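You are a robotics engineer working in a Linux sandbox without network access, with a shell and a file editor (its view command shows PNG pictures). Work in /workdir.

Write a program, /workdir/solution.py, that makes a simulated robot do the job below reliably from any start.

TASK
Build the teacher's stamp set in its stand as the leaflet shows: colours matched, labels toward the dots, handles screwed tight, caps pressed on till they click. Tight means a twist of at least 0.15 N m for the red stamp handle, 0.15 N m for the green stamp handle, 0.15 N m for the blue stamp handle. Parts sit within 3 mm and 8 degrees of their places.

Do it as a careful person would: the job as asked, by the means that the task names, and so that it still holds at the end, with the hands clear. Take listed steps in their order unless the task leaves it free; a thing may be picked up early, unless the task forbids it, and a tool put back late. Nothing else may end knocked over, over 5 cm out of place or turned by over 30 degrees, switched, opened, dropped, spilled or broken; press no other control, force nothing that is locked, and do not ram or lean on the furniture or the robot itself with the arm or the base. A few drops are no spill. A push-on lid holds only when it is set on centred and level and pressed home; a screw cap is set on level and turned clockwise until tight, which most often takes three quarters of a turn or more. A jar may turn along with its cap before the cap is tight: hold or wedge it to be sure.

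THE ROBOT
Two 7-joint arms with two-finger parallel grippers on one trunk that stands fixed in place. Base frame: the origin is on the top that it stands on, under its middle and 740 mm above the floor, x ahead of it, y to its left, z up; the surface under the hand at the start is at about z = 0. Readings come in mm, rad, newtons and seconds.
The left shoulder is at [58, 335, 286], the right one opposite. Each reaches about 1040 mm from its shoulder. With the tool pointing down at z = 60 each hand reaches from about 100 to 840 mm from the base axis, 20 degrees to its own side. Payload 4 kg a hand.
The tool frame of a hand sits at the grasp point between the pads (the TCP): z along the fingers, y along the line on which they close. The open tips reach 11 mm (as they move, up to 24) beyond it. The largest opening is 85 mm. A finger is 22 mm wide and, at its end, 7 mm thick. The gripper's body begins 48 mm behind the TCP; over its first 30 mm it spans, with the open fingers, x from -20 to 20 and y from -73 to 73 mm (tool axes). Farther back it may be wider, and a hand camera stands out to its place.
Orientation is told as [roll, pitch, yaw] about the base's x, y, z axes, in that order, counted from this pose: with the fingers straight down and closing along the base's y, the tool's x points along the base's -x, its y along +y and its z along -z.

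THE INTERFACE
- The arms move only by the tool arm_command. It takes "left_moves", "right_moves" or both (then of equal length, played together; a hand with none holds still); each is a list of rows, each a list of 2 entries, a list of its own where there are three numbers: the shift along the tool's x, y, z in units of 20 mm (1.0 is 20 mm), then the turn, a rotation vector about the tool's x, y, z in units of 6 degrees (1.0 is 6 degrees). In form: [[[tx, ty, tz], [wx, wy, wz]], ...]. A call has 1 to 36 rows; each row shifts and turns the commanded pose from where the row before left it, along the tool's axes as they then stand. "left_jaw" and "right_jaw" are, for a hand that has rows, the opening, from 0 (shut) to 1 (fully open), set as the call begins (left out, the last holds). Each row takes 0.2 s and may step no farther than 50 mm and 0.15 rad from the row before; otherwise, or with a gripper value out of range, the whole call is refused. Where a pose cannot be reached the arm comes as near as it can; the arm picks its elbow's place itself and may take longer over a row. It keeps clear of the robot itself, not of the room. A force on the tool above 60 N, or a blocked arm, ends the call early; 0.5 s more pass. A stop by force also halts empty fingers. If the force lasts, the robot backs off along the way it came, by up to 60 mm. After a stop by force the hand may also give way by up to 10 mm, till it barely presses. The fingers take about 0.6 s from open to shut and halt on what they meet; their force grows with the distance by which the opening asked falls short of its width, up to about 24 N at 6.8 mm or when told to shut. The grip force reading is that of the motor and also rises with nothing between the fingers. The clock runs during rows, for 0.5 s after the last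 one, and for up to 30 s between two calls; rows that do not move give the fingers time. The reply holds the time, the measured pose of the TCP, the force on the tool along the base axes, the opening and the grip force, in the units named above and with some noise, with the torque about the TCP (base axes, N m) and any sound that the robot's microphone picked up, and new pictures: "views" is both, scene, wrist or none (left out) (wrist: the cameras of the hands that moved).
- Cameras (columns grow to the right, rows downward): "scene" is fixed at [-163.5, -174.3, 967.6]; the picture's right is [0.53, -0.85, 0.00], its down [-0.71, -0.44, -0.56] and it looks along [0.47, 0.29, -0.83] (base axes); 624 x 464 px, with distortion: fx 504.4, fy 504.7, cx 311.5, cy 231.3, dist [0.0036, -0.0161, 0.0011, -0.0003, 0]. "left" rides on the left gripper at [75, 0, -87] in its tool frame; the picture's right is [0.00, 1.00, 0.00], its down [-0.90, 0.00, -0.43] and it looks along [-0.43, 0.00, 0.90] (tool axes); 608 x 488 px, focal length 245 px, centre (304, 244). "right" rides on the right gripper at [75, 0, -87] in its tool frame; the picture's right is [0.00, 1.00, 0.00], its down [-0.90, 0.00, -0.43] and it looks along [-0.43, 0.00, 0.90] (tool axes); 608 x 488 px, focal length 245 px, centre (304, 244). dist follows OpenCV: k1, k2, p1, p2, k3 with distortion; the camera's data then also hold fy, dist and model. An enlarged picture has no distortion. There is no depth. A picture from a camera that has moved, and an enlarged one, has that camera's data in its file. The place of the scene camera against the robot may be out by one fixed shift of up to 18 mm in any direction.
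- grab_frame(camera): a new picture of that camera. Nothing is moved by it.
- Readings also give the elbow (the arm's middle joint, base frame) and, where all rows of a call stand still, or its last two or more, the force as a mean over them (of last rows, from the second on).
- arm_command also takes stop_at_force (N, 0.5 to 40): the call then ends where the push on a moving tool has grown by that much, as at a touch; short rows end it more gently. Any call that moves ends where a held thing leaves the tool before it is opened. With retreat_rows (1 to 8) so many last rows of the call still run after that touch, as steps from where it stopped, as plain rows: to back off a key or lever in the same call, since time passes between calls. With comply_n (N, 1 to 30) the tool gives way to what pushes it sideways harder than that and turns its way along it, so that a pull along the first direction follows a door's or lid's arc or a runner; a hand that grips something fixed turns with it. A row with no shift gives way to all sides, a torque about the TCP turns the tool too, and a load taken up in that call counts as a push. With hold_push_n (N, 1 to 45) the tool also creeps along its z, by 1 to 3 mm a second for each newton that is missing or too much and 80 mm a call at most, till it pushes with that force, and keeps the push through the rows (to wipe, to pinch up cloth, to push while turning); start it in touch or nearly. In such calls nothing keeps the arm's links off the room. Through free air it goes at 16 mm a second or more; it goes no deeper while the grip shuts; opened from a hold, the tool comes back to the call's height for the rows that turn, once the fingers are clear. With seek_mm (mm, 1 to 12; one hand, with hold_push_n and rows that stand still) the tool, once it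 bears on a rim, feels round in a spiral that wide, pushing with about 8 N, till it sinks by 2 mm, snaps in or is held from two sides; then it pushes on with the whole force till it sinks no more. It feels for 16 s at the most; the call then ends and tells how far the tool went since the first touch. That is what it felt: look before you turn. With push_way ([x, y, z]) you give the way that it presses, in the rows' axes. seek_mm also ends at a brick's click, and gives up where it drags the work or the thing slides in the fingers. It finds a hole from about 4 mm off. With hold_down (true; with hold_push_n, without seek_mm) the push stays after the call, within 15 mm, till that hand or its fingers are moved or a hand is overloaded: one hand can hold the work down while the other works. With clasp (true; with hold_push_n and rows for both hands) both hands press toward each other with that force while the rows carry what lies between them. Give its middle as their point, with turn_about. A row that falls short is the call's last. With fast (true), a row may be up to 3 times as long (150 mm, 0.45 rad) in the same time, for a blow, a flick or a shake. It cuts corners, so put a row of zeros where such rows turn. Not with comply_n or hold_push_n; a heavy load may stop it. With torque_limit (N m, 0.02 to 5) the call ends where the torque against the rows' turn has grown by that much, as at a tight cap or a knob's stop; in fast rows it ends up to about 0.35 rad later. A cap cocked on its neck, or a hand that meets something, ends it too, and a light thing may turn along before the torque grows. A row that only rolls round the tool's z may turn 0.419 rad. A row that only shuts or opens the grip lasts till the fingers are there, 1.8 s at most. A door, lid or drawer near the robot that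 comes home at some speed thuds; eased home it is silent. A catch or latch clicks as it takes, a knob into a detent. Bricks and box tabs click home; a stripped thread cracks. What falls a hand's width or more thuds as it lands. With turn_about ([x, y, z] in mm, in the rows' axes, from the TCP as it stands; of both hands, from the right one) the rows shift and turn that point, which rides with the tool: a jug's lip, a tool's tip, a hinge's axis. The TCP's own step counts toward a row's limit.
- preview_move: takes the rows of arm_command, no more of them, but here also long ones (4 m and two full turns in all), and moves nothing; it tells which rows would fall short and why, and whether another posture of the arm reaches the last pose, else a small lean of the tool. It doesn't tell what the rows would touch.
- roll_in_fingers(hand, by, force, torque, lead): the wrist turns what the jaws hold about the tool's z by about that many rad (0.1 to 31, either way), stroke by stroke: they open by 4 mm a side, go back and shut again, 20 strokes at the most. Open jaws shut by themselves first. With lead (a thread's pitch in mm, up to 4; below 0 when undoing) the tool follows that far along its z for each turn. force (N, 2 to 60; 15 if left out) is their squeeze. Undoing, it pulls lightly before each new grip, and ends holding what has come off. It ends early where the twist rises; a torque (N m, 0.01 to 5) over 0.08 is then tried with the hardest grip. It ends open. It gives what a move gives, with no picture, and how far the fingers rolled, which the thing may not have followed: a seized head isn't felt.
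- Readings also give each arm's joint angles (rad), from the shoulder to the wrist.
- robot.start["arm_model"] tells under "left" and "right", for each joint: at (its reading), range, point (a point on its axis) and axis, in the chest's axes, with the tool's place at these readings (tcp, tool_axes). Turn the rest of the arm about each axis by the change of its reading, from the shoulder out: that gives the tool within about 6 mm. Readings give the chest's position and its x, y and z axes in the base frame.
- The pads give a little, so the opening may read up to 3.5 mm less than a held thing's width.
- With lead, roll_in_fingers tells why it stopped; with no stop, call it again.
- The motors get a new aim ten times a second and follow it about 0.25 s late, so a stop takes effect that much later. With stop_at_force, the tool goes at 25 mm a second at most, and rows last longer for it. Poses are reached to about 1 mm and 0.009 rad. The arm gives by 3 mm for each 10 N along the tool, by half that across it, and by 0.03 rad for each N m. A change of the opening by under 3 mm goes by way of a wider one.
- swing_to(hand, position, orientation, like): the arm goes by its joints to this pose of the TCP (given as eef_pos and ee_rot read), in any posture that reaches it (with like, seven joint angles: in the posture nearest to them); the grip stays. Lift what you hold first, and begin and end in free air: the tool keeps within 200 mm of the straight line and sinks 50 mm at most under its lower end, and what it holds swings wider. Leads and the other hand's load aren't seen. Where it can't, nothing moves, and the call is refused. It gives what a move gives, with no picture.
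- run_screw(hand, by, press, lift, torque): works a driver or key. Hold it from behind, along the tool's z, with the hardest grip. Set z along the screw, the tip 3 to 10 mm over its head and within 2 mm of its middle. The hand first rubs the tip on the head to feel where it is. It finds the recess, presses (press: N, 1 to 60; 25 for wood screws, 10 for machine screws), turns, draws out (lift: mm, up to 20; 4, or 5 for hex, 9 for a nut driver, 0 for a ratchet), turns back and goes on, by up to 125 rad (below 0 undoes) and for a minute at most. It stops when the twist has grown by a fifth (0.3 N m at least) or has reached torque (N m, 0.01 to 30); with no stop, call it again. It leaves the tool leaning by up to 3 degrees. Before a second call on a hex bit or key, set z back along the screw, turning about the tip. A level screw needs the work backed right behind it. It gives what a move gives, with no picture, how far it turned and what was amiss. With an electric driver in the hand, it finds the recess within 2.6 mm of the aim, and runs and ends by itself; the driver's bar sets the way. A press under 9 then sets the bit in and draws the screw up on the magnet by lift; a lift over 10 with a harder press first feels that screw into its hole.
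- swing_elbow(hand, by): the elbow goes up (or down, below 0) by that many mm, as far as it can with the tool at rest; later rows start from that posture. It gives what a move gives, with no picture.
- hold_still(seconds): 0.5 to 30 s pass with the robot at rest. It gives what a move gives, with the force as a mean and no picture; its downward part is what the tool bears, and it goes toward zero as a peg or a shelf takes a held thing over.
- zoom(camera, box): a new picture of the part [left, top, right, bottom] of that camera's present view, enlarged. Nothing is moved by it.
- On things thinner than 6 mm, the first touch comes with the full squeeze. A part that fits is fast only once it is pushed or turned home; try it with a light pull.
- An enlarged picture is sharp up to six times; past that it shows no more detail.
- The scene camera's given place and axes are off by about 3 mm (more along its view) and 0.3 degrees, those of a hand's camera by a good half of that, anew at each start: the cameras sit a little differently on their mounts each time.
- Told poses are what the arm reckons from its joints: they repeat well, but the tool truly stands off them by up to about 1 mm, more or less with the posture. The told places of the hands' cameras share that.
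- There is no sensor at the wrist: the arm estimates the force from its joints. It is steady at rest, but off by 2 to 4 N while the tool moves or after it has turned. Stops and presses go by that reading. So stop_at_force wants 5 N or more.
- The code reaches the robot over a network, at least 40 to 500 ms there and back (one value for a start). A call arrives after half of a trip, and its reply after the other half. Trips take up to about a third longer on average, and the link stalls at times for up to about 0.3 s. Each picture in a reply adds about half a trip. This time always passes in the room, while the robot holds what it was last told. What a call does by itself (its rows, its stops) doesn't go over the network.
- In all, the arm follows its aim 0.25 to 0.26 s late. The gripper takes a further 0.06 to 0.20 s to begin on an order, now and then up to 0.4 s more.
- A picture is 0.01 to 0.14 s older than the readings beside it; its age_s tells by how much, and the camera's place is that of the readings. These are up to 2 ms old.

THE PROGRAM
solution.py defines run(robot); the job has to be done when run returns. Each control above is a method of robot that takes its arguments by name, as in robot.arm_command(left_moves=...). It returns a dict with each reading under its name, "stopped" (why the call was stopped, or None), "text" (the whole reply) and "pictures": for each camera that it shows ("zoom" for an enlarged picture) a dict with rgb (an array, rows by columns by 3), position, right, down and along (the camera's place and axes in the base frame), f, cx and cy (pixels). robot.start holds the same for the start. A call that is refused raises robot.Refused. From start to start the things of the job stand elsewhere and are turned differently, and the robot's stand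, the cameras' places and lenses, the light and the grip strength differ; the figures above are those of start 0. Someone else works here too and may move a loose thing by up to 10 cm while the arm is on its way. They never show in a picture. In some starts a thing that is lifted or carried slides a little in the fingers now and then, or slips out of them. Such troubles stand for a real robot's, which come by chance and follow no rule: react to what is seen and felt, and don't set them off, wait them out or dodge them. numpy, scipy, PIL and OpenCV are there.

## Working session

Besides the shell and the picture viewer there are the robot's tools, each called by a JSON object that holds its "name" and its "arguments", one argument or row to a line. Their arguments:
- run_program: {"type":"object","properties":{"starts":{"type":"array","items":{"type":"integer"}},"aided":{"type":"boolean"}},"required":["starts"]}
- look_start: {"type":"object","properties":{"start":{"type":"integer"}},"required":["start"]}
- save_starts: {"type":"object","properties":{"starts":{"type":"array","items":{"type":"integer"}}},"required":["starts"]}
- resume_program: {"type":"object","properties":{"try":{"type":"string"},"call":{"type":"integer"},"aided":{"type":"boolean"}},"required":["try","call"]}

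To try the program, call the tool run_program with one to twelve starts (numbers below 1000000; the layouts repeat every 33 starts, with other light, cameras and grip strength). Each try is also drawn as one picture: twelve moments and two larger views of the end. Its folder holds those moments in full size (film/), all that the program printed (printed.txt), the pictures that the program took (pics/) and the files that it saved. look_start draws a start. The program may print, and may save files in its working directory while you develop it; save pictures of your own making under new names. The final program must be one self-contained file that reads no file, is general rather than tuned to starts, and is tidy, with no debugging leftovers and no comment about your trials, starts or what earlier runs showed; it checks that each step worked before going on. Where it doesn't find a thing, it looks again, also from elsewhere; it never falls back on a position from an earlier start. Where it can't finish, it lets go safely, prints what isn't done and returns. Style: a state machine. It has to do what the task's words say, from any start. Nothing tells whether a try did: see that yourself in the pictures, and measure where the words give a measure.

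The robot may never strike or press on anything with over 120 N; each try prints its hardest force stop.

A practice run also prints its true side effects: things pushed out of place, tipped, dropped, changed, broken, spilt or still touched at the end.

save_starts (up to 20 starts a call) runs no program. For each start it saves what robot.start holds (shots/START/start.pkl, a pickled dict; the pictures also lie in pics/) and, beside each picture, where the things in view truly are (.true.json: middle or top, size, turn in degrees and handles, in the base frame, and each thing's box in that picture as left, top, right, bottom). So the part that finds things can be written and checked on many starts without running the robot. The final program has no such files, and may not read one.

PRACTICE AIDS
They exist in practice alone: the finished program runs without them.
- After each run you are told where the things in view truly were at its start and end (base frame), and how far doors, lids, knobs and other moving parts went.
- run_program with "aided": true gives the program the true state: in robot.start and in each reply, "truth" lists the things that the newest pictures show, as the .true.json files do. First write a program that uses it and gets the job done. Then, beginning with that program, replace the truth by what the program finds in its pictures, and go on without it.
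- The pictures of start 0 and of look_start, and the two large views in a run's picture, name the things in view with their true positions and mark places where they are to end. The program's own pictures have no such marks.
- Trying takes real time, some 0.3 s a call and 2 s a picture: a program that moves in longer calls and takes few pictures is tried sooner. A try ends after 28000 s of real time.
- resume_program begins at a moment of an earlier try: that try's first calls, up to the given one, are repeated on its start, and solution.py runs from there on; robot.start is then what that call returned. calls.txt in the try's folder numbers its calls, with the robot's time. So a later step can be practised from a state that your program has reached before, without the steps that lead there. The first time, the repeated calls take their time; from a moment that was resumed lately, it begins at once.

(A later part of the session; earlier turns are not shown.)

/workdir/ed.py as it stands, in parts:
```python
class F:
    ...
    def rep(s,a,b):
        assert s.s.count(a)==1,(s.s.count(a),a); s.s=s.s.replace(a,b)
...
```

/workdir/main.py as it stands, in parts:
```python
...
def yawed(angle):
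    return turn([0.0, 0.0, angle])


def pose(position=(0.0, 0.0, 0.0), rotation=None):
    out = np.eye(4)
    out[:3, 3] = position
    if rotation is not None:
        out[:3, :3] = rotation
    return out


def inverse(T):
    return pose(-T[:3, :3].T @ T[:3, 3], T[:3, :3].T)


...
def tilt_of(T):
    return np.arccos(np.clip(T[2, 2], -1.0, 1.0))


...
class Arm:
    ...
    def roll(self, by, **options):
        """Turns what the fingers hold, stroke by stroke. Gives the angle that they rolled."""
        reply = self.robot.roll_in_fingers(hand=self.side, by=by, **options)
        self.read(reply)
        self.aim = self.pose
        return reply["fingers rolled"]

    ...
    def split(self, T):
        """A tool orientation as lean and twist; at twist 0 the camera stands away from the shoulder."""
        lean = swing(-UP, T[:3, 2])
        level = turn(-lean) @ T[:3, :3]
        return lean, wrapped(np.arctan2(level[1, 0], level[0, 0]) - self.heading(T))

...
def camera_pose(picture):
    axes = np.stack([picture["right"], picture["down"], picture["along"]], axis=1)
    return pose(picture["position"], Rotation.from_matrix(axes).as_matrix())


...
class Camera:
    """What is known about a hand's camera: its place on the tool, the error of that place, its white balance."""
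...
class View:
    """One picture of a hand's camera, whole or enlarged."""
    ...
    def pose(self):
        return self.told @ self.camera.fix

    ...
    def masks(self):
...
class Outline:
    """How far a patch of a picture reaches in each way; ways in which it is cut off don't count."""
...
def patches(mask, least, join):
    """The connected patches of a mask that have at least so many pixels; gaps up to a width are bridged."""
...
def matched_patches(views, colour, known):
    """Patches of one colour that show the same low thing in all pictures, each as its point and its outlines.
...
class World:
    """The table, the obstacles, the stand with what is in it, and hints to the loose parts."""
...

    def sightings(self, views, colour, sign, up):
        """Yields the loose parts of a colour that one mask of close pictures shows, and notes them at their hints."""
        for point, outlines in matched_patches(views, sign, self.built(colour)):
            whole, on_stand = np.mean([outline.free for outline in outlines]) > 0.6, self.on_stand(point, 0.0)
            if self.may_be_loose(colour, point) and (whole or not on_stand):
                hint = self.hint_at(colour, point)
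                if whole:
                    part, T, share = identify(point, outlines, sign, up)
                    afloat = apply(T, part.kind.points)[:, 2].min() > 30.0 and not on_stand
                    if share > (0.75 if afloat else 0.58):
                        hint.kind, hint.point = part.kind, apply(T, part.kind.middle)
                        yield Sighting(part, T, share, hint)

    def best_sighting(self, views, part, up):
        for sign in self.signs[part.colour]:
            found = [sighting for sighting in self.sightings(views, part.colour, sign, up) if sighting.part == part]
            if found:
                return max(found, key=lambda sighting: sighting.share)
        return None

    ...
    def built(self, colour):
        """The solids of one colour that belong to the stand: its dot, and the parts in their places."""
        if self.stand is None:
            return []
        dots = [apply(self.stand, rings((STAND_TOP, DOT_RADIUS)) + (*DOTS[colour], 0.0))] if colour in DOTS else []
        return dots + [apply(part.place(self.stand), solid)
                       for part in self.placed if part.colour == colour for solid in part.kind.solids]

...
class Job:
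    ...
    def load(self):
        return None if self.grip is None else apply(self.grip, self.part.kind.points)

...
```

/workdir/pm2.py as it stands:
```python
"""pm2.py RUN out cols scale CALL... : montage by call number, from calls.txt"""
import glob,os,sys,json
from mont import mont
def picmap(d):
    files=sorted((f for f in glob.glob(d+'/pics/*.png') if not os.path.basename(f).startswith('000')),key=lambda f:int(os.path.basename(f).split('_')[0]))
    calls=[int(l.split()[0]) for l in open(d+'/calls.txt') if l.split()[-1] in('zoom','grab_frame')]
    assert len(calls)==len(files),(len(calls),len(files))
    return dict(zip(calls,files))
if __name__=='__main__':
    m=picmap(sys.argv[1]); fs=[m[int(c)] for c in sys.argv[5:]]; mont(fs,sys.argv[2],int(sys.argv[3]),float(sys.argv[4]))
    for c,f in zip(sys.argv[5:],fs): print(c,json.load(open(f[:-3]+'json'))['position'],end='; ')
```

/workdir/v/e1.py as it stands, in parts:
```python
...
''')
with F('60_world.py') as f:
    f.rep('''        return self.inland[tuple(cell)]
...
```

View /workdir/v/a.png

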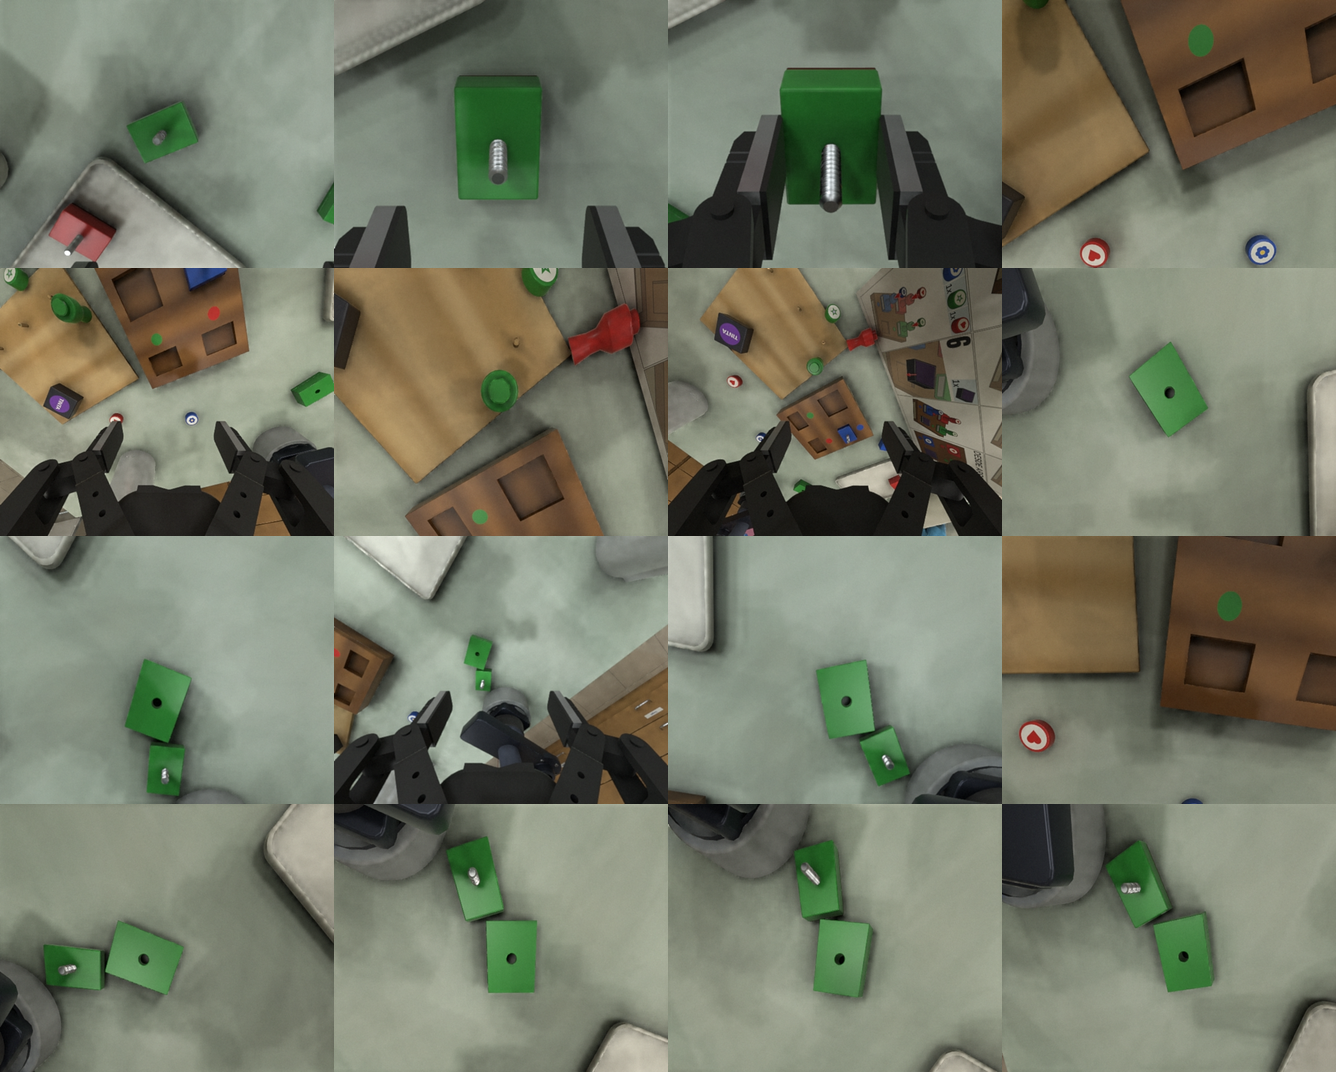

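```bash
cd /workdir; python pm2.py runs/026_start542356 v/a.png 3 0.75 142 150 155 157 158 169; sed -n '/^def patches/,/^def settled/p' solution.py | head -5; sed -n 1,114p src/30_view.py
```

```text
142 [300.6, 150.1, 241.7]; 150 [430.4, 275.1, 286.2]; 155 [101.9, -13.5, 248.4]; 157 [168.6, -29.6, 248.5]; 158 [168.5, -29.6, 248.6]; 169 [139.7, -150.7, 248.4]; def patches(mask, least, join):
    """The connected patches of a mask that have at least so many pixels; gaps up to a width are bridged."""
    joined = ndimage.binary_fill_holes(cv2.dilate(mask.astype(np.uint8), np.ones((int(join) + 1,) * 2)))
    count, labels = cv2.connectedComponents(joined.astype(np.uint8))
    labels *= mask


# ---------------------------------------------------------------------------------------------------- pictures

TABLE_TINT = np.array([0.95, 1.0, 0.87])
HUES = {"red": (-14, 11), "green": (100, 155), "blue": (208, 246), "purple": (254, 300), "wood": (13, 31)}


def camera_pose(picture):
    axes = np.stack([picture["right"], picture["down"], picture["along"]], axis=1)
    return pose(picture["position"], Rotation.from_matrix(axes).as_matrix())


def table_colour(rgb):
    """The colour of the table top: the greenest broad surface in the part of a picture above the fingers."""
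    small = cv2.resize(rgb[:int(0.57 * len(rgb))].astype(np.float32), None, fx=0.25, fy=0.25,
                       interpolation=cv2.INTER_AREA).reshape(-1, 3) + 2.0
    small = small[small.mean(axis=1) > 0.5 * np.median(small.mean(axis=1))]
    greenness = np.log(small) @ [-0.6, 1.0, -0.4]
    low, high = np.percentile(greenness, [80, 92])
    return np.median(small[(greenness >= low) & (greenness <= high)], axis=0)


class Camera:
    """What is known about a hand's camera: its place on the tool, the error of that place, its white balance."""

    def __init__(self, picture, tool):
        self.mount = inverse(tool) @ camera_pose(picture)
        self.fix = np.eye(4)
        self.f, self.size = picture["f"], np.array(picture["rgb"].shape[1::-1])
        self.tables = [table_colour(picture["rgb"])]

    def balance(self):
        return (TABLE_TINT / np.median(self.tables, axis=0)).astype(np.float32)


class View:
    """One picture of a hand's camera, whole or enlarged."""

    def __init__(self, picture, camera, opening):
        self.camera, self.opening = camera, opening
        self.rgb, self.told = picture["rgb"], camera_pose(picture)
        self.f, self.centre = picture["f"], np.array([picture["cx"], picture["cy"]]) - 0.5
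        self.size = np.array(self.rgb.shape[1::-1])

    @property
    def pose(self):
        return self.told @ self.camera.fix

    @property
    def tool(self):
        return self.told @ inverse(self.camera.mount)

    def pixels(self, local):
        return self.centre + self.f * local[..., :2] / np.maximum(local[..., 2:], 1.0)

    def project(self, points):
        return self.pixels(apply(inverse(self.pose), points))

    def rays(self, pixels):
        flat = (np.asarray(pixels, float) - self.centre) / self.f
        return np.concatenate([flat, np.ones_like(flat[..., :1])], axis=-1) @ self.pose[:3, :3].T

    def on_level(self, pixels, height):
        """Where the pixels' rays meet a level plane."""
        rays, eye = self.rays(pixels), self.pose[:3, 3]
        return eye + rays * ((height - eye[2]) / np.minimum(rays[..., 2], -0.05))[..., None]

    def level_homography(self, height):
        """Takes (x, y, 1) on a level plane to pixels."""
        T = inverse(self.pose)
        lens = np.array([[self.f, 0, self.centre[0]], [0, self.f, self.centre[1]], [0, 0, 1]])
        return lens @ np.column_stack([T[:3, 0], T[:3, 1], height * T[:3, 2] + T[:3, 3]])

    def lookup(self, image, pixels, outside):
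        column, row = np.moveaxis(np.round(pixels).astype(int), -1, 0)
        inside = (column >= 0) & (column < self.size[0]) & (row >= 0) & (row < self.size[1])
        return np.where(inside, image[row * inside, column * inside], outside)

    def drawn(self, solids, grow=0):
        """A mask of convex solids, each given by points in the base frame."""
        mask = np.zeros(self.rgb.shape[:2], np.uint8)
        for points in solids:
            outline = cv2.convexHull(np.clip(self.project(points), -9000, 9000).astype(np.int32))
            cv2.fillConvexPoly(mask, outline, 1)
            if grow:
                cv2.polylines(mask, [outline], True, 1, 2 * int(grow) + 1)
        return mask > 0

    @cached_property
    def fingers(self):
        boxes = [corners(np.subtract(low, 1.5), np.add(high, 1.5)) for low, high in finger_boxes(self.opening)]
        return self.drawn([apply(self.tool, box) for box in boxes], 2)

    @cached_property
    def colours(self):
        """The picture with the table as a known tint at brightness 1."""
        return (cv2.GaussianBlur(self.rgb.astype(np.float32), (0, 0), 0.7) + 2.0) * self.camera.balance()

    @cached_property
    def masks(self):
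        hue, strength, value = np.moveaxis(cv2.cvtColor(self.colours, cv2.COLOR_RGB2HSV), -1, 0)
        hue = (hue + 30) % 360 - 30
        lit = value * strength > 0.07
        masks = {}
        for name, (low, high) in HUES.items():
            masks["faint " + name] = (hue > low) & (hue < high) & (strength > 0.2) & lit
            masks[name] = masks["faint " + name] & (strength > 0.3)
        smooth = np.log(cv2.GaussianBlur(self.colours, (0, 0), 1.5) / TABLE_TINT.astype(np.float32))
        reddish, bluish = smooth[..., 0] - smooth[..., 1], smooth[..., 2] - smooth[..., 1]
        masks["table"] = (np.abs(reddish) < 0.035) & (np.abs(bluish) < 0.055) & (value > 0.3)
        masks["dark"] = (value < 0.2) | ((value < 0.65) & (bluish > 0.09)) | masks["purple"]
        masks["faint dark"] = masks["dark"]
        return masks
```

View /workdir/v/a.png

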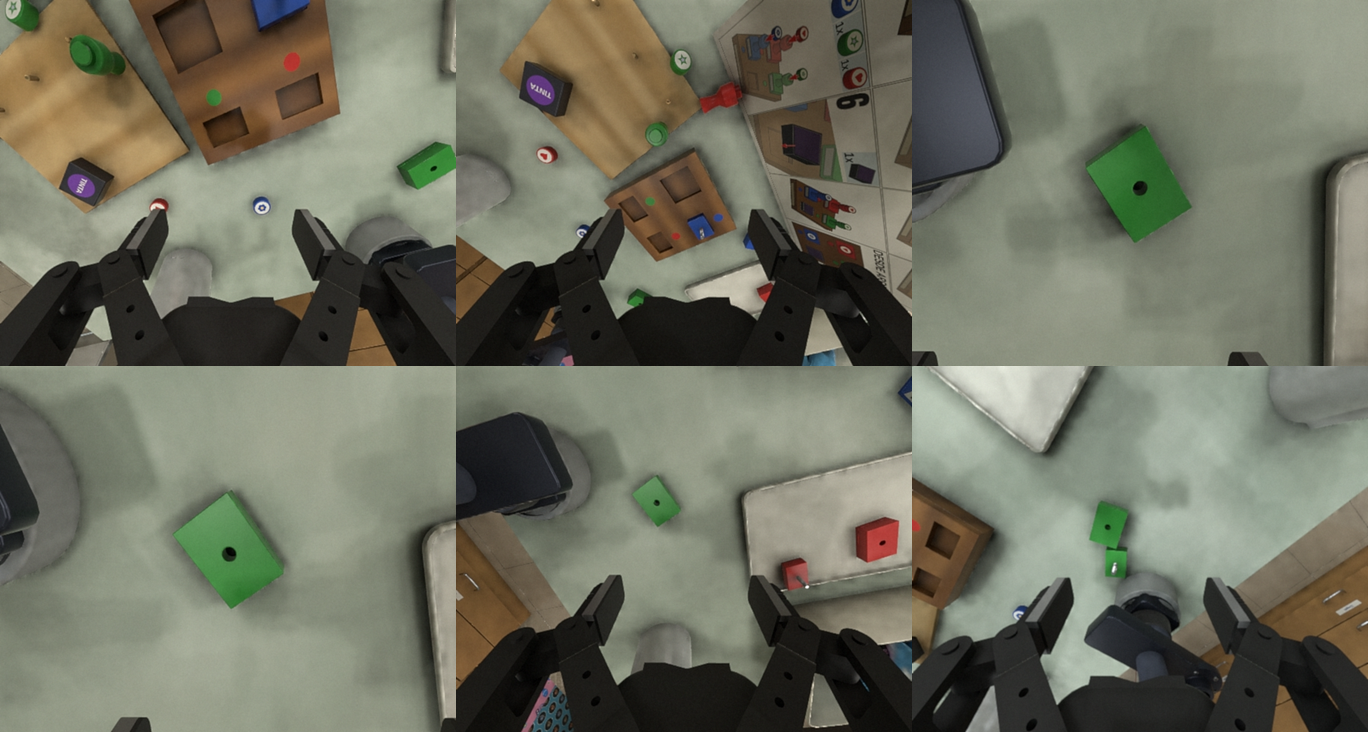

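```bash
cd /workdir; sed -n 76,323p src/55_parts.py
```

```text
@dataclass(frozen=True)
class Part:
    colour: str
    kind: Kind

    def __str__(self):
        return self.kind.name if self.kind is PAD else f"{self.colour} {self.kind.name}"

    @property
    def painted(self):
        """The rubber of a die is red too."""
        return [RUBBER] + DIE.painted if self.kind is DIE and self.colour == "red" else self.kind.painted

    def faces(self, eye, sunk):
        """The outlines to trace from a point in the part's frame: solids, a colour, and the side that it is on."""
        solids, colour = ([PAD_BOX], "dark") if self.kind is PAD else (self.painted, self.colour)
        bare = [np.maximum(solid, [-np.inf, -np.inf, sunk]) for solid in solids if solid[:, 2].max() > sunk]
        faces = [(bare, colour, 1)]
        if self.kind in DISCS and unit(eye - DISCS[self.kind].mean(axis=0))[2] > 0.3:
            faces.append(([DISCS[self.kind]], self.colour, 1 if self.kind is PAD else -1))
        return faces

    def overturned(self, T):
        """The other pose in which the part shows the same outline."""
        heights = (PAD_BOX if self.kind is PAD else np.vstack(self.painted))[:, 2]
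        return T @ pose((heights.min() + heights.max()) * UP, turn([np.pi, 0.0, 0.0]))

    def place(self, stand):
        return stand @ pose([*POCKETS[self.colour][0], self.kind.seat])


class Outline:
    """How far a patch of a picture reaches in each way; ways in which it is cut off don't count."""

    def __init__(self, view, patch, cut):
        self.view = view
        contours = cv2.findContours(patch.astype(np.uint8), cv2.RETR_EXTERNAL, cv2.CHAIN_APPROX_SIMPLE)[0]
        border = np.vstack(contours)[:, 0] if contours else np.zeros((1, 2))
        tips = border[(border @ WAYS.T).argmax(axis=0)]
        self.reach = (tips * WAYS).sum(axis=1) + 0.4
        self.free = ~view.lookup(cut, tips + 2.0 * WAYS, True) & bool(contours)
        self.middle = (border.min(axis=0) + border.max(axis=0)) / 2
        self.back = inverse(view.pose)

    def misses(self, points):
        """By how many mm the patch reaches beyond the points."""
        local = apply(self.back, points)
        beyond = self.reach - (self.view.pixels(local) @ WAYS.T).max(axis=0)
        return beyond[self.free] * local[:, 2].mean() / self.view.f


def patches(mask, least, join):
    """The connected patches of a mask that have at least so many pixels; gaps up to a width are bridged."""
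    joined = ndimage.binary_fill_holes(cv2.dilate(mask.astype(np.uint8), np.ones((int(join) + 1,) * 2)))
    count, labels = cv2.connectedComponents(joined.astype(np.uint8))
    labels *= mask
    sizes = np.bincount(labels.ravel(), minlength=count)
    return [labels == label for label in range(1, count) if sizes[label] >= least]


def meeting_point(outlines):
    """The point nearest to the rays through the outlines' middles, and how far the farthest ray passes from it."""
    eyes = [outline.view.pose[:3, 3] for outline in outlines]
    rays = [unit(outline.view.rays(outline.middle)) for outline in outlines]
    across = [np.eye(3) - np.outer(ray, ray) for ray in rays]
    point = np.linalg.lstsq(sum(across), sum(A @ eye for A, eye in zip(across, eyes)), rcond=None)[0]
    return point, max(np.linalg.norm(A @ (point - eye)) for A, eye in zip(across, eyes))


def matched_patches(views, colour, known):
    """Patches of one colour that show the same low thing in all pictures, each as its point and its outlines.

    Some known solids are left out.
    """
    found = []
    for view in views:
        per_mm = view.f / view.pose[2, 3]
        cut = view.fingers | view.drawn(known, 2 * per_mm)
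        found.append([Outline(view, patch, cut)
                      for patch in patches(view.masks[colour] & ~cut, 25 * per_mm ** 2, 3 * per_mm)])
    matches = []
    for first in found[0] if all(found) else []:
        def doubt(other):
            point, miss = meeting_point([first, other])
            return miss + 0.15 * max(0.0, abs(point[2] - 25.0) - 25.0)
        outlines = [first] + [min(others, key=doubt) for others in found[1:]]
        point, miss = meeting_point(outlines)
        if miss < 8.0 and -20.0 < point[2] < 125.0:
            matches.append((point, outlines))
    return matches


def fit_outlines(pairs, T, middle, spread, scale):
    """Moves a pose till points match outlines. Gives the pose and the misfit."""
    def residuals(x):
        now = nudged(T, x, middle)
        return np.concatenate([outline.misses(apply(now, points)) for outline, points in pairs])

    x = solve(residuals, spread, scale)
    misses = residuals(x)
    return nudged(T, x, middle), np.mean(np.minimum(misses ** 2, 9.0)) ** 0.5 if len(misses) >= 12 else np.inf


def silhouette(view, T, solids):
    """Spots along the outline that convex solids make together in a picture, and the way out at each."""
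    flats = [view.project(apply(T, solid)).astype(np.float32) for solid in solids]
    hulls = [cv2.convexHull(flat, returnPoints=False).ravel() for flat in flats]
    spots, outs = [], []
    for solid, flat, hull in zip(solids, flats, hulls):
        loop = np.append(hull, hull[0])
        walked = np.append(0.0, np.linalg.norm(np.diff(solid[loop], axis=0), axis=1).cumsum())
        side, share = np.divmod(np.interp(np.arange(0.5, walked[-1], 1.2), walked, np.arange(len(loop))), 1.0)
        start, end = loop[side.astype(int)], loop[side.astype(int) + 1]
        points, out = solid[start] + share[:, None] * (solid[end] - solid[start]), normals(flat[end] - flat[start])
        outside = [all(other is flat or cv2.pointPolygonTest(other[rim], tuple(pixel), False) < 0
                       for other, rim in zip(flats, hulls)) for pixel in view.project(apply(T, points)) + 0.5 * out]
        spots.append(points[outside])
        outs.append(out[outside])
    return np.vstack(spots), np.vstack(outs)


def cross_part(view, T, width, hidden, solids, colour, side):
    """Seeks the outline of some solids, with a colour on the inner side (1) or on the outer side (-1)."""
    spots, outs = silhouette(view, T, solids)
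    crossings = Crossings(view, T, spots, side * outs, width, hidden)
    change, painted = crossings.contrast(), view.lookup(view.masks[colour], crossings.lines, False)
    inside, outside = np.roll(painted, 3, axis=1), np.roll(painted, -3, axis=1)
    return crossings.settle(change, change * (0.1 + inside) * (1.3 - outside), 0.02)


def trace(views, part, T, spread, widths, held=False, sunk=0.0):
    """Fits a part closely to its edges, free by a spread in the base's axes or, if it is held, in the tool's."""
    def seek(now, width):
        return [cross_part(view, now, width, view.fingers & (part.kind is HANDLE or not held), *face) for view in views
                for face in part.faces(apply(inverse(now), view.pose[:3, 3]), sunk)]

    return fit_edges(seek, T, part.kind.middle, spread, widths, views[0].tool[:3, :3] if held else np.eye(3))


def mark_shown(view, part, T):
    """How well a picture bears out a part's mark at a pose: from -1 to 1, and 0 where the mark would be hidden."""
    mark, side, least = MARKS[part.kind]
    facing = side * unit(apply(inverse(T), view.pose[:3, 3]) - mark[0, 2] * UP)[2]
    if mark is not STUD and facing < 0.35:
        return 0.0
    hidden = view.fingers | view.drawn([apply(T, part.kind.solids[0])] if facing < 0.0 else [], 2)
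    crossings = Crossings(view, T, *silhouette(view, T, [mark]), 0.5, hidden)
    return np.mean(crossings.free * np.sign(crossings.contrast().max(axis=1) - least))


def righted(views, part, T, up):
    """A pose or the overturned one: that which the part's mark bears out, else that nearer to an expected way up."""
    def merit(P):
        return np.mean([mark_shown(view, part, P) for view in views]) + 0.08 * P[:3, 2] @ up

    return max((T, part.overturned(T)), key=merit) if part.kind in MARKS else T


def resting_turns(kind):
    """Orientations from which a fit reaches every way in which a part can lie, or the overturned way."""
    def fan(pitch, roll, count, span):
        return [yawed(span * k / count) @ turn([roll, pitch, 0.0]) for k in range(count)]

    if kind is PAD:
        return fan(0, 0, 3, np.pi / 2) + fan(np.pi / 2, 0, 4, 2 * np.pi)
    if kind is HANDLE:
        return fan(0, 0, 1, 0) + fan(1.4, 0, 6, 2 * np.pi) + fan(np.pi, 0, 1, 0)
    if kind is CAP:
        return fan(0, 0, 1, 0) + fan(0.6, 0, 4, 2 * np.pi) + fan(np.pi / 2, 0, 3, np.pi)
    leaning = fan(0.9, 0, 6, 2 * np.pi) if kind is DIE else []
    return fan(0, 0, 4, np.pi) + fan(np.pi / 2, 0, 2, np.pi) + fan(0, np.pi / 2, 3, np.pi) + leaning


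def dark_body(view, label):
    """The outline of the ink pad's black box around the middle of its label."""
    near = view.drawn([label + rings((-22, 38), (0, 38))])
    return Outline(view, view.masks["dark"] & near, ~near | view.fingers)


def identify(point, outlines, sign, up):
    """The part and pose that explain the outlines of a mask best, and the share of its edges that the pictures show."""
    rough = []
    for part in [Part(sign, kind) for kind in (DIE, MOUNT, HANDLE, CAP)] if sign in DOTS else [Part("purple", PAD)]:
        kind, shape = part.kind, PAD_BOX if sign == "dark" else np.vstack(part.painted)
        pairs, middle = [(outline, shape) for outline in outlines], shape.mean(axis=0)
        if sign == "purple":
            pairs += [(dark_body(outline.view, point), kind.points) for outline in outlines]
        fits = []
        for rotation in resting_turns(kind):
            T, _ = fit_outlines(pairs, pose(point, rotation) @ pose(-middle), middle, [8] * 3 + [0.2] * 3, 2.0)
            T, misfit = fit_outlines(pairs, T, middle, [5] * 3 + [0.2] * 3, 0.4)
            fits.append((misfit + 0.1 * max(0.0, -3.0 - apply(T, shape)[:, 2].min()), part, T))
        rough += sorted(fits, key=lambda fit: fit[0])[:2]
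    views, results = [outline.view for outline in outlines], []
    for misfit, part, start in sorted(rough, key=lambda fit: fit[0])[:5]:
        T, share = trace(views, part, start, [4.0] * 3 + [0.2] * 3, (4.0, 2.5, 1.5, 1.0))
        if (other := righted(views, part, T, up)) is not T:
            T, share = trace(views, part, other, [4.0] * 3 + [0.2] * 3, (2.5, 1.5, 1.0))
        results.append((share - 0.1 * misfit, part, T, share))
        if share > 0.8:
            break
    return max(results, key=lambda result: result[0])[1:]


def settled(views, part, T, share):
    """A fitted pose, made level if the pictures bear that out."""
    if tilt_of(T) > 0.2:
        return T
    level = nudged(T, np.append(np.zeros(3), swing(T[:3, 2], UP)), part.kind.middle)
    level, level_share = trace(views, part, level, [3.0, 3.0, 3.0, 1e-5, 1e-5, 0.1], (2.5, 1.5, 1.0))
    return level if level_share > share - 0.18 else T


def retrace(view, part, T):
    """Fits a part again where it was seen to lie."""
    rock = 0.05 if tilt_of(T) > 0.01 else 1e-5
    return trace([view], part, T, [3.0, 3.0, 1.0, rock, rock, 0.05], (6.0, 3.0, 1.5, 0.8))


def trace_held(view, part, T):
    """Fits a part between the fingers, where it can slide, swing and cock. Gives its pose and a share of edges."""
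    flat, cocked = [4.0, 1.0, 4.0, 0.003, 0.06, 0.003], [4.0, 3.0, 4.0, 0.06, 0.06, 0.02]
    results = [trace([view], part, T, flat, (3.0, 1.5, 0.8, 0.6), held=True)]

    def merit(result):
        return result[1] - 0.4 * gap(result[0], T)[1]

    starts = [(0.86, flat, [x, 0.0, z, 0.0, pitch, 0.0])
              for pitch, z, x in itertools.product((0.0, -0.3, 0.3), (0.0, 7.0), (0.0, -7.0, 7.0))]
    for enough, spread, step in starts + [(0.6, cocked, [0.0, 0.0, 0.0, roll, 0.0, 0.0]) for roll in (-0.15, 0.15)]:
        if max(map(merit, results)) < enough:
            start = nudged(T, np.array(step), part.kind.waist * UP, view.tool[:3, :3])
            results.append(trace([view], part, start, spread, (6.0, 3.0, 1.5, 0.8, 0.6), held=True))
    return max(results, key=merit)


def label_side(view, part, T):
    """Which long side of a mount bears the printed label: -1 or 1 along its y, or 0 if the picture doesn't tell."""
    eye = apply(inverse(T), view.pose[:3, 3])
    side = np.sign(eye[1])
    pixels = view.project(apply(T, lattice((-18.0, 19.0 * side, 5.5), (18.0, 19.0 * side, 13.5), 0.5)))
    if unit(eye - [0.0, 19.0 * side, 9.5])[1] * side < 0.2 or view.lookup(view.fingers, pixels, True).any():
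        return 0
    painted = view.lookup(view.masks["faint " + part.colour], pixels, False).mean()
    dark, light = np.percentile(view.lookup(view.colours.mean(axis=2), pixels, 0.0), [4, 80])
    if painted < 0.5 and dark < 0.7 * light:
        return side
    return -side if painted > 0.85 and dark > 0.7 * light else 0
```

```bash
cd /workdir; python - <<'E'
from ed import F
with F('55_parts.py') as f:
    f.rep('''def meeting_point(outlines):''','''def halves(patch, per_mm):
    """A patch cut in two at its deepest notch, as where two parts touch; one without a notch stays whole."""
    disc = cv2.getStructuringElement(cv2.MORPH_ELLIPSE, (int(8 * per_mm) | 1,) * 2)
    closed = cv2.morphologyEx(patch.astype(np.uint8), cv2.MORPH_CLOSE, disc)
    border = max(cv2.findContours(closed, cv2.RETR_EXTERNAL, cv2.CHAIN_APPROX_NONE)[0], key=len)[:, 0]
    hull = cv2.convexHull(border)
    depths = np.array([cv2.pointPolygonTest(hull, spot, True) for spot in border.tolist()])
    if depths.max() < 4.0 * per_mm:
        return [patch]
    border, depths = (np.roll(values, -depths.argmax(), axis=0) for values in (border, depths))
    far = np.arange(len(border) // 5, 4 * len(border) // 5)
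    end = far[(np.linalg.norm(border[far] - border[0], axis=1) - depths[far]).argmin()]
    side = cv2.fillPoly(np.zeros_like(closed), [border[:end + 1]], 1) > 0
    return [patch & side, patch & ~side]


def meeting_point(outlines):''')
    f.rep('''def matched_patches(views, colour, known):
    """Patches of one colour that show the same low thing in all pictures, each as its point and its outlines.

    Some known solids are left out.
''','''def matched_patches(views, colour, known, halved):
    """Patches of one colour that show the same low thing in all pictures, each as its point and its outlines.

    Some known solids are left out, and the patches may be halved first.
''')
    f.rep('''        found.append([Outline(view, patch, cut)
                      for patch in patches(view.masks[colour] & ~cut, 25 * per_mm ** 2, 3 * per_mm)])
''','''        found.append([Outline(view, piece, cut | (patch & ~piece))
                      for patch in patches(view.masks[colour] & ~cut, 25 * per_mm ** 2, 3 * per_mm)
                      for piece in (halves(patch, per_mm) if halved else [patch])])
''')
with F('60_world.py') as f:
    f.rep('''    def sightings(self, views, colour, sign, up):''','''    def sightings(self, views, colour, sign, up, halved):''')
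    f.rep("matched_patches(views, sign, self.built(colour)):","matched_patches(views, sign, self.built(colour), halved):")
    f.rep("if share > (0.75 if afloat else 0.58):","if share > (0.75 if afloat or halved else 0.58):")
    f.rep('''        for sign in self.signs[part.colour]:
            found = [sighting for sighting in self.sightings(views, part.colour, sign, up) if sighting.part == part]
''','''        for halved, sign in itertools.product((False, True), self.signs[part.colour]):
            found = [each for each in self.sightings(views, part.colour, sign, up, halved) if each.part == part]
''')
E
cp solution.py v/keep.py; cat src/*.py > main.py; awk 'length>120' main.py
cat > tch.py <<'E'
import json,cv2,numpy as np,main as m,pm2,time
d='runs/026_start542356'; M=pm2.picmap(d)
def pic(f):
    p=json.load(open(f[:-3]+'json')); p['rgb']=cv2.imread(f)[...,::-1].copy(); return p
mount=m.pose([75,0,-87],m.Rotation.from_matrix(np.array([[0,1,0],[-.9,0,-.43],[-.43,0,.9]]).T).as_matrix())
def camera(c):
    p=pic(M[c]); return m.Camera(p,m.camera_pose(p)@m.inverse(mount))
calls=[(int(l.split()[0]),l.split()[-1]) for l in open(d+'/calls.txt')]
zooms=[c for c,n in calls if n=='zoom' and c>160]
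trip=[zooms[i:i+3] for i in range(0,len(zooms),3)]
w=m.World(); w.stand=m.pose([324,125,0],m.yawed(np.radians(90))); w.inland[:]=200
for t in trip:
    cam=camera(t[-1]+1); V=[m.View(pic(M[c]),cam,85.0) for c in t]
    if np.linalg.norm(V[0].pose[:2,3]-[110,-50])>130: continue
    out=[]; t0=time.time()
    for h in (False,True):
        out.append([(str(s.part),np.round(s.pose[:3,3]).tolist(),round(np.degrees(m.tilt_of(s.pose))),round(s.share,2)) for s in w.sightings(V,'green','green',m.UP,h)])
    print(t[0],*out,round(time.time()-t0,1))
E
python tch.py
```

```text
164 [('green mount', [122.0, -61.0, 7.0], 35, np.float64(0.72))] [('green die', [82.0, -28.0, 6.0], 2, np.float64(0.8)), ('green mount', [124.0, -66.0, 4.0], 1, np.float64(0.99))] 2.9
172 [] [('green die', [82.0, -28.0, 4.0], 1, np.float64(0.86)), ('green mount', [123.0, -66.0, 5.0], 1, np.float64(0.98))] 2.9
191 [] [('green die', [81.0, -30.0, -5.0], 3, np.float64(0.9)), ('green mount', [124.0, -69.0, -3.0], 1, np.float64(0.97))] 2.9
199 [] [('green die', [84.0, -28.0, -2.0], 3, np.float64(0.85)), ('green mount', [125.0, -66.0, -2.0], 1, np.float64(0.9))] 3.0
207 [] [('green die', [83.0, -28.0, -4.0], 1, np.float64(0.83)), ('green mount', [125.0, -67.0, -4.0], 2, np.float64(0.82))] 3.0
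215 [] [('green die', [83.0, -29.0, -4.0], 3, np.float64(0.91)), ('green mount', [124.0, -69.0, -5.0], 3, np.float64(0.87))] 3.0
270 [] [('green die', [80.0, -28.0, 4.0], 4, np.float64(0.84)), ('green mount', [123.0, -67.0, 5.0], 3, np.float64(0.91))] 1.7
286 [] [('green die', [80.0, -28.0, 4.0], 2, np.float64(0.8)), ('green mount', [123.0, -67.0, 5.0], 4, np.float64(0.88))] 2.7
313 [] [('green die', [82.0, -29.0, -4.0], 1, np.float64(0.91)), ('green mount', [124.0, -67.0, -3.0], 0, np.float64(0.95))] 2.9
375 [] [('green mount', [124.0, -66.0, 4.0], 6, np.float64(0.87)), ('green die', [81.0, -28.0, 3.0], 2, np.float64(0.79))] 2.2
383 [] [('green die', [82.0, -29.0, 4.0], 2, np.float64(0.87)), ('green mount', [124.0, -67.0, 4.0], 2, np.float64(0.97))] 2.6
391 [] [('green die', [81.0, -28.0, 4.0], 2, np.float64(0.82)), ('green mount', [124.0, -66.0, 5.0], 6, np.float64(0.87))] 1.1
399 [('green mount', [124.0, -67.0, 3.0], 0, np.float64(0.99))] [('green die', [82.0, -28.0, 3.0], 3, np.float64(0.84)), ('green mount', [124.0, -67.0, 3.0], 0, np.float64(0.99))] 2.4
407 [] [('green mount', [125.0, -66.0, 5.0], 1, np.float64(0.95)), ('green die', [82.0, -28.0, 3.0], 3, np.float64(0.87))] 2.0
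458 [] [('green die', [82.0, -27.0, 4.0], 1, np.float64(0.86)), ('green mount', [124.0, -65.0, 4.0], 0, np.float64(1.0))] 2.9
466 [] [('green die', [82.0, -26.0, 3.0], 2, np.float64(0.86)), ('green mount', [124.0, -65.0, 4.0], 1, np.float64(0.92))] 2.6
476 [('green mount', [124.0, -67.0, 4.0], 1, np.float64(0.99))] [('green die', [82.0, -28.0, 4.0], 1, np.float64(0.83)), ('green mount', [124.0, -67.0, 4.0], 1, np.float64(0.99))] 2.4
```

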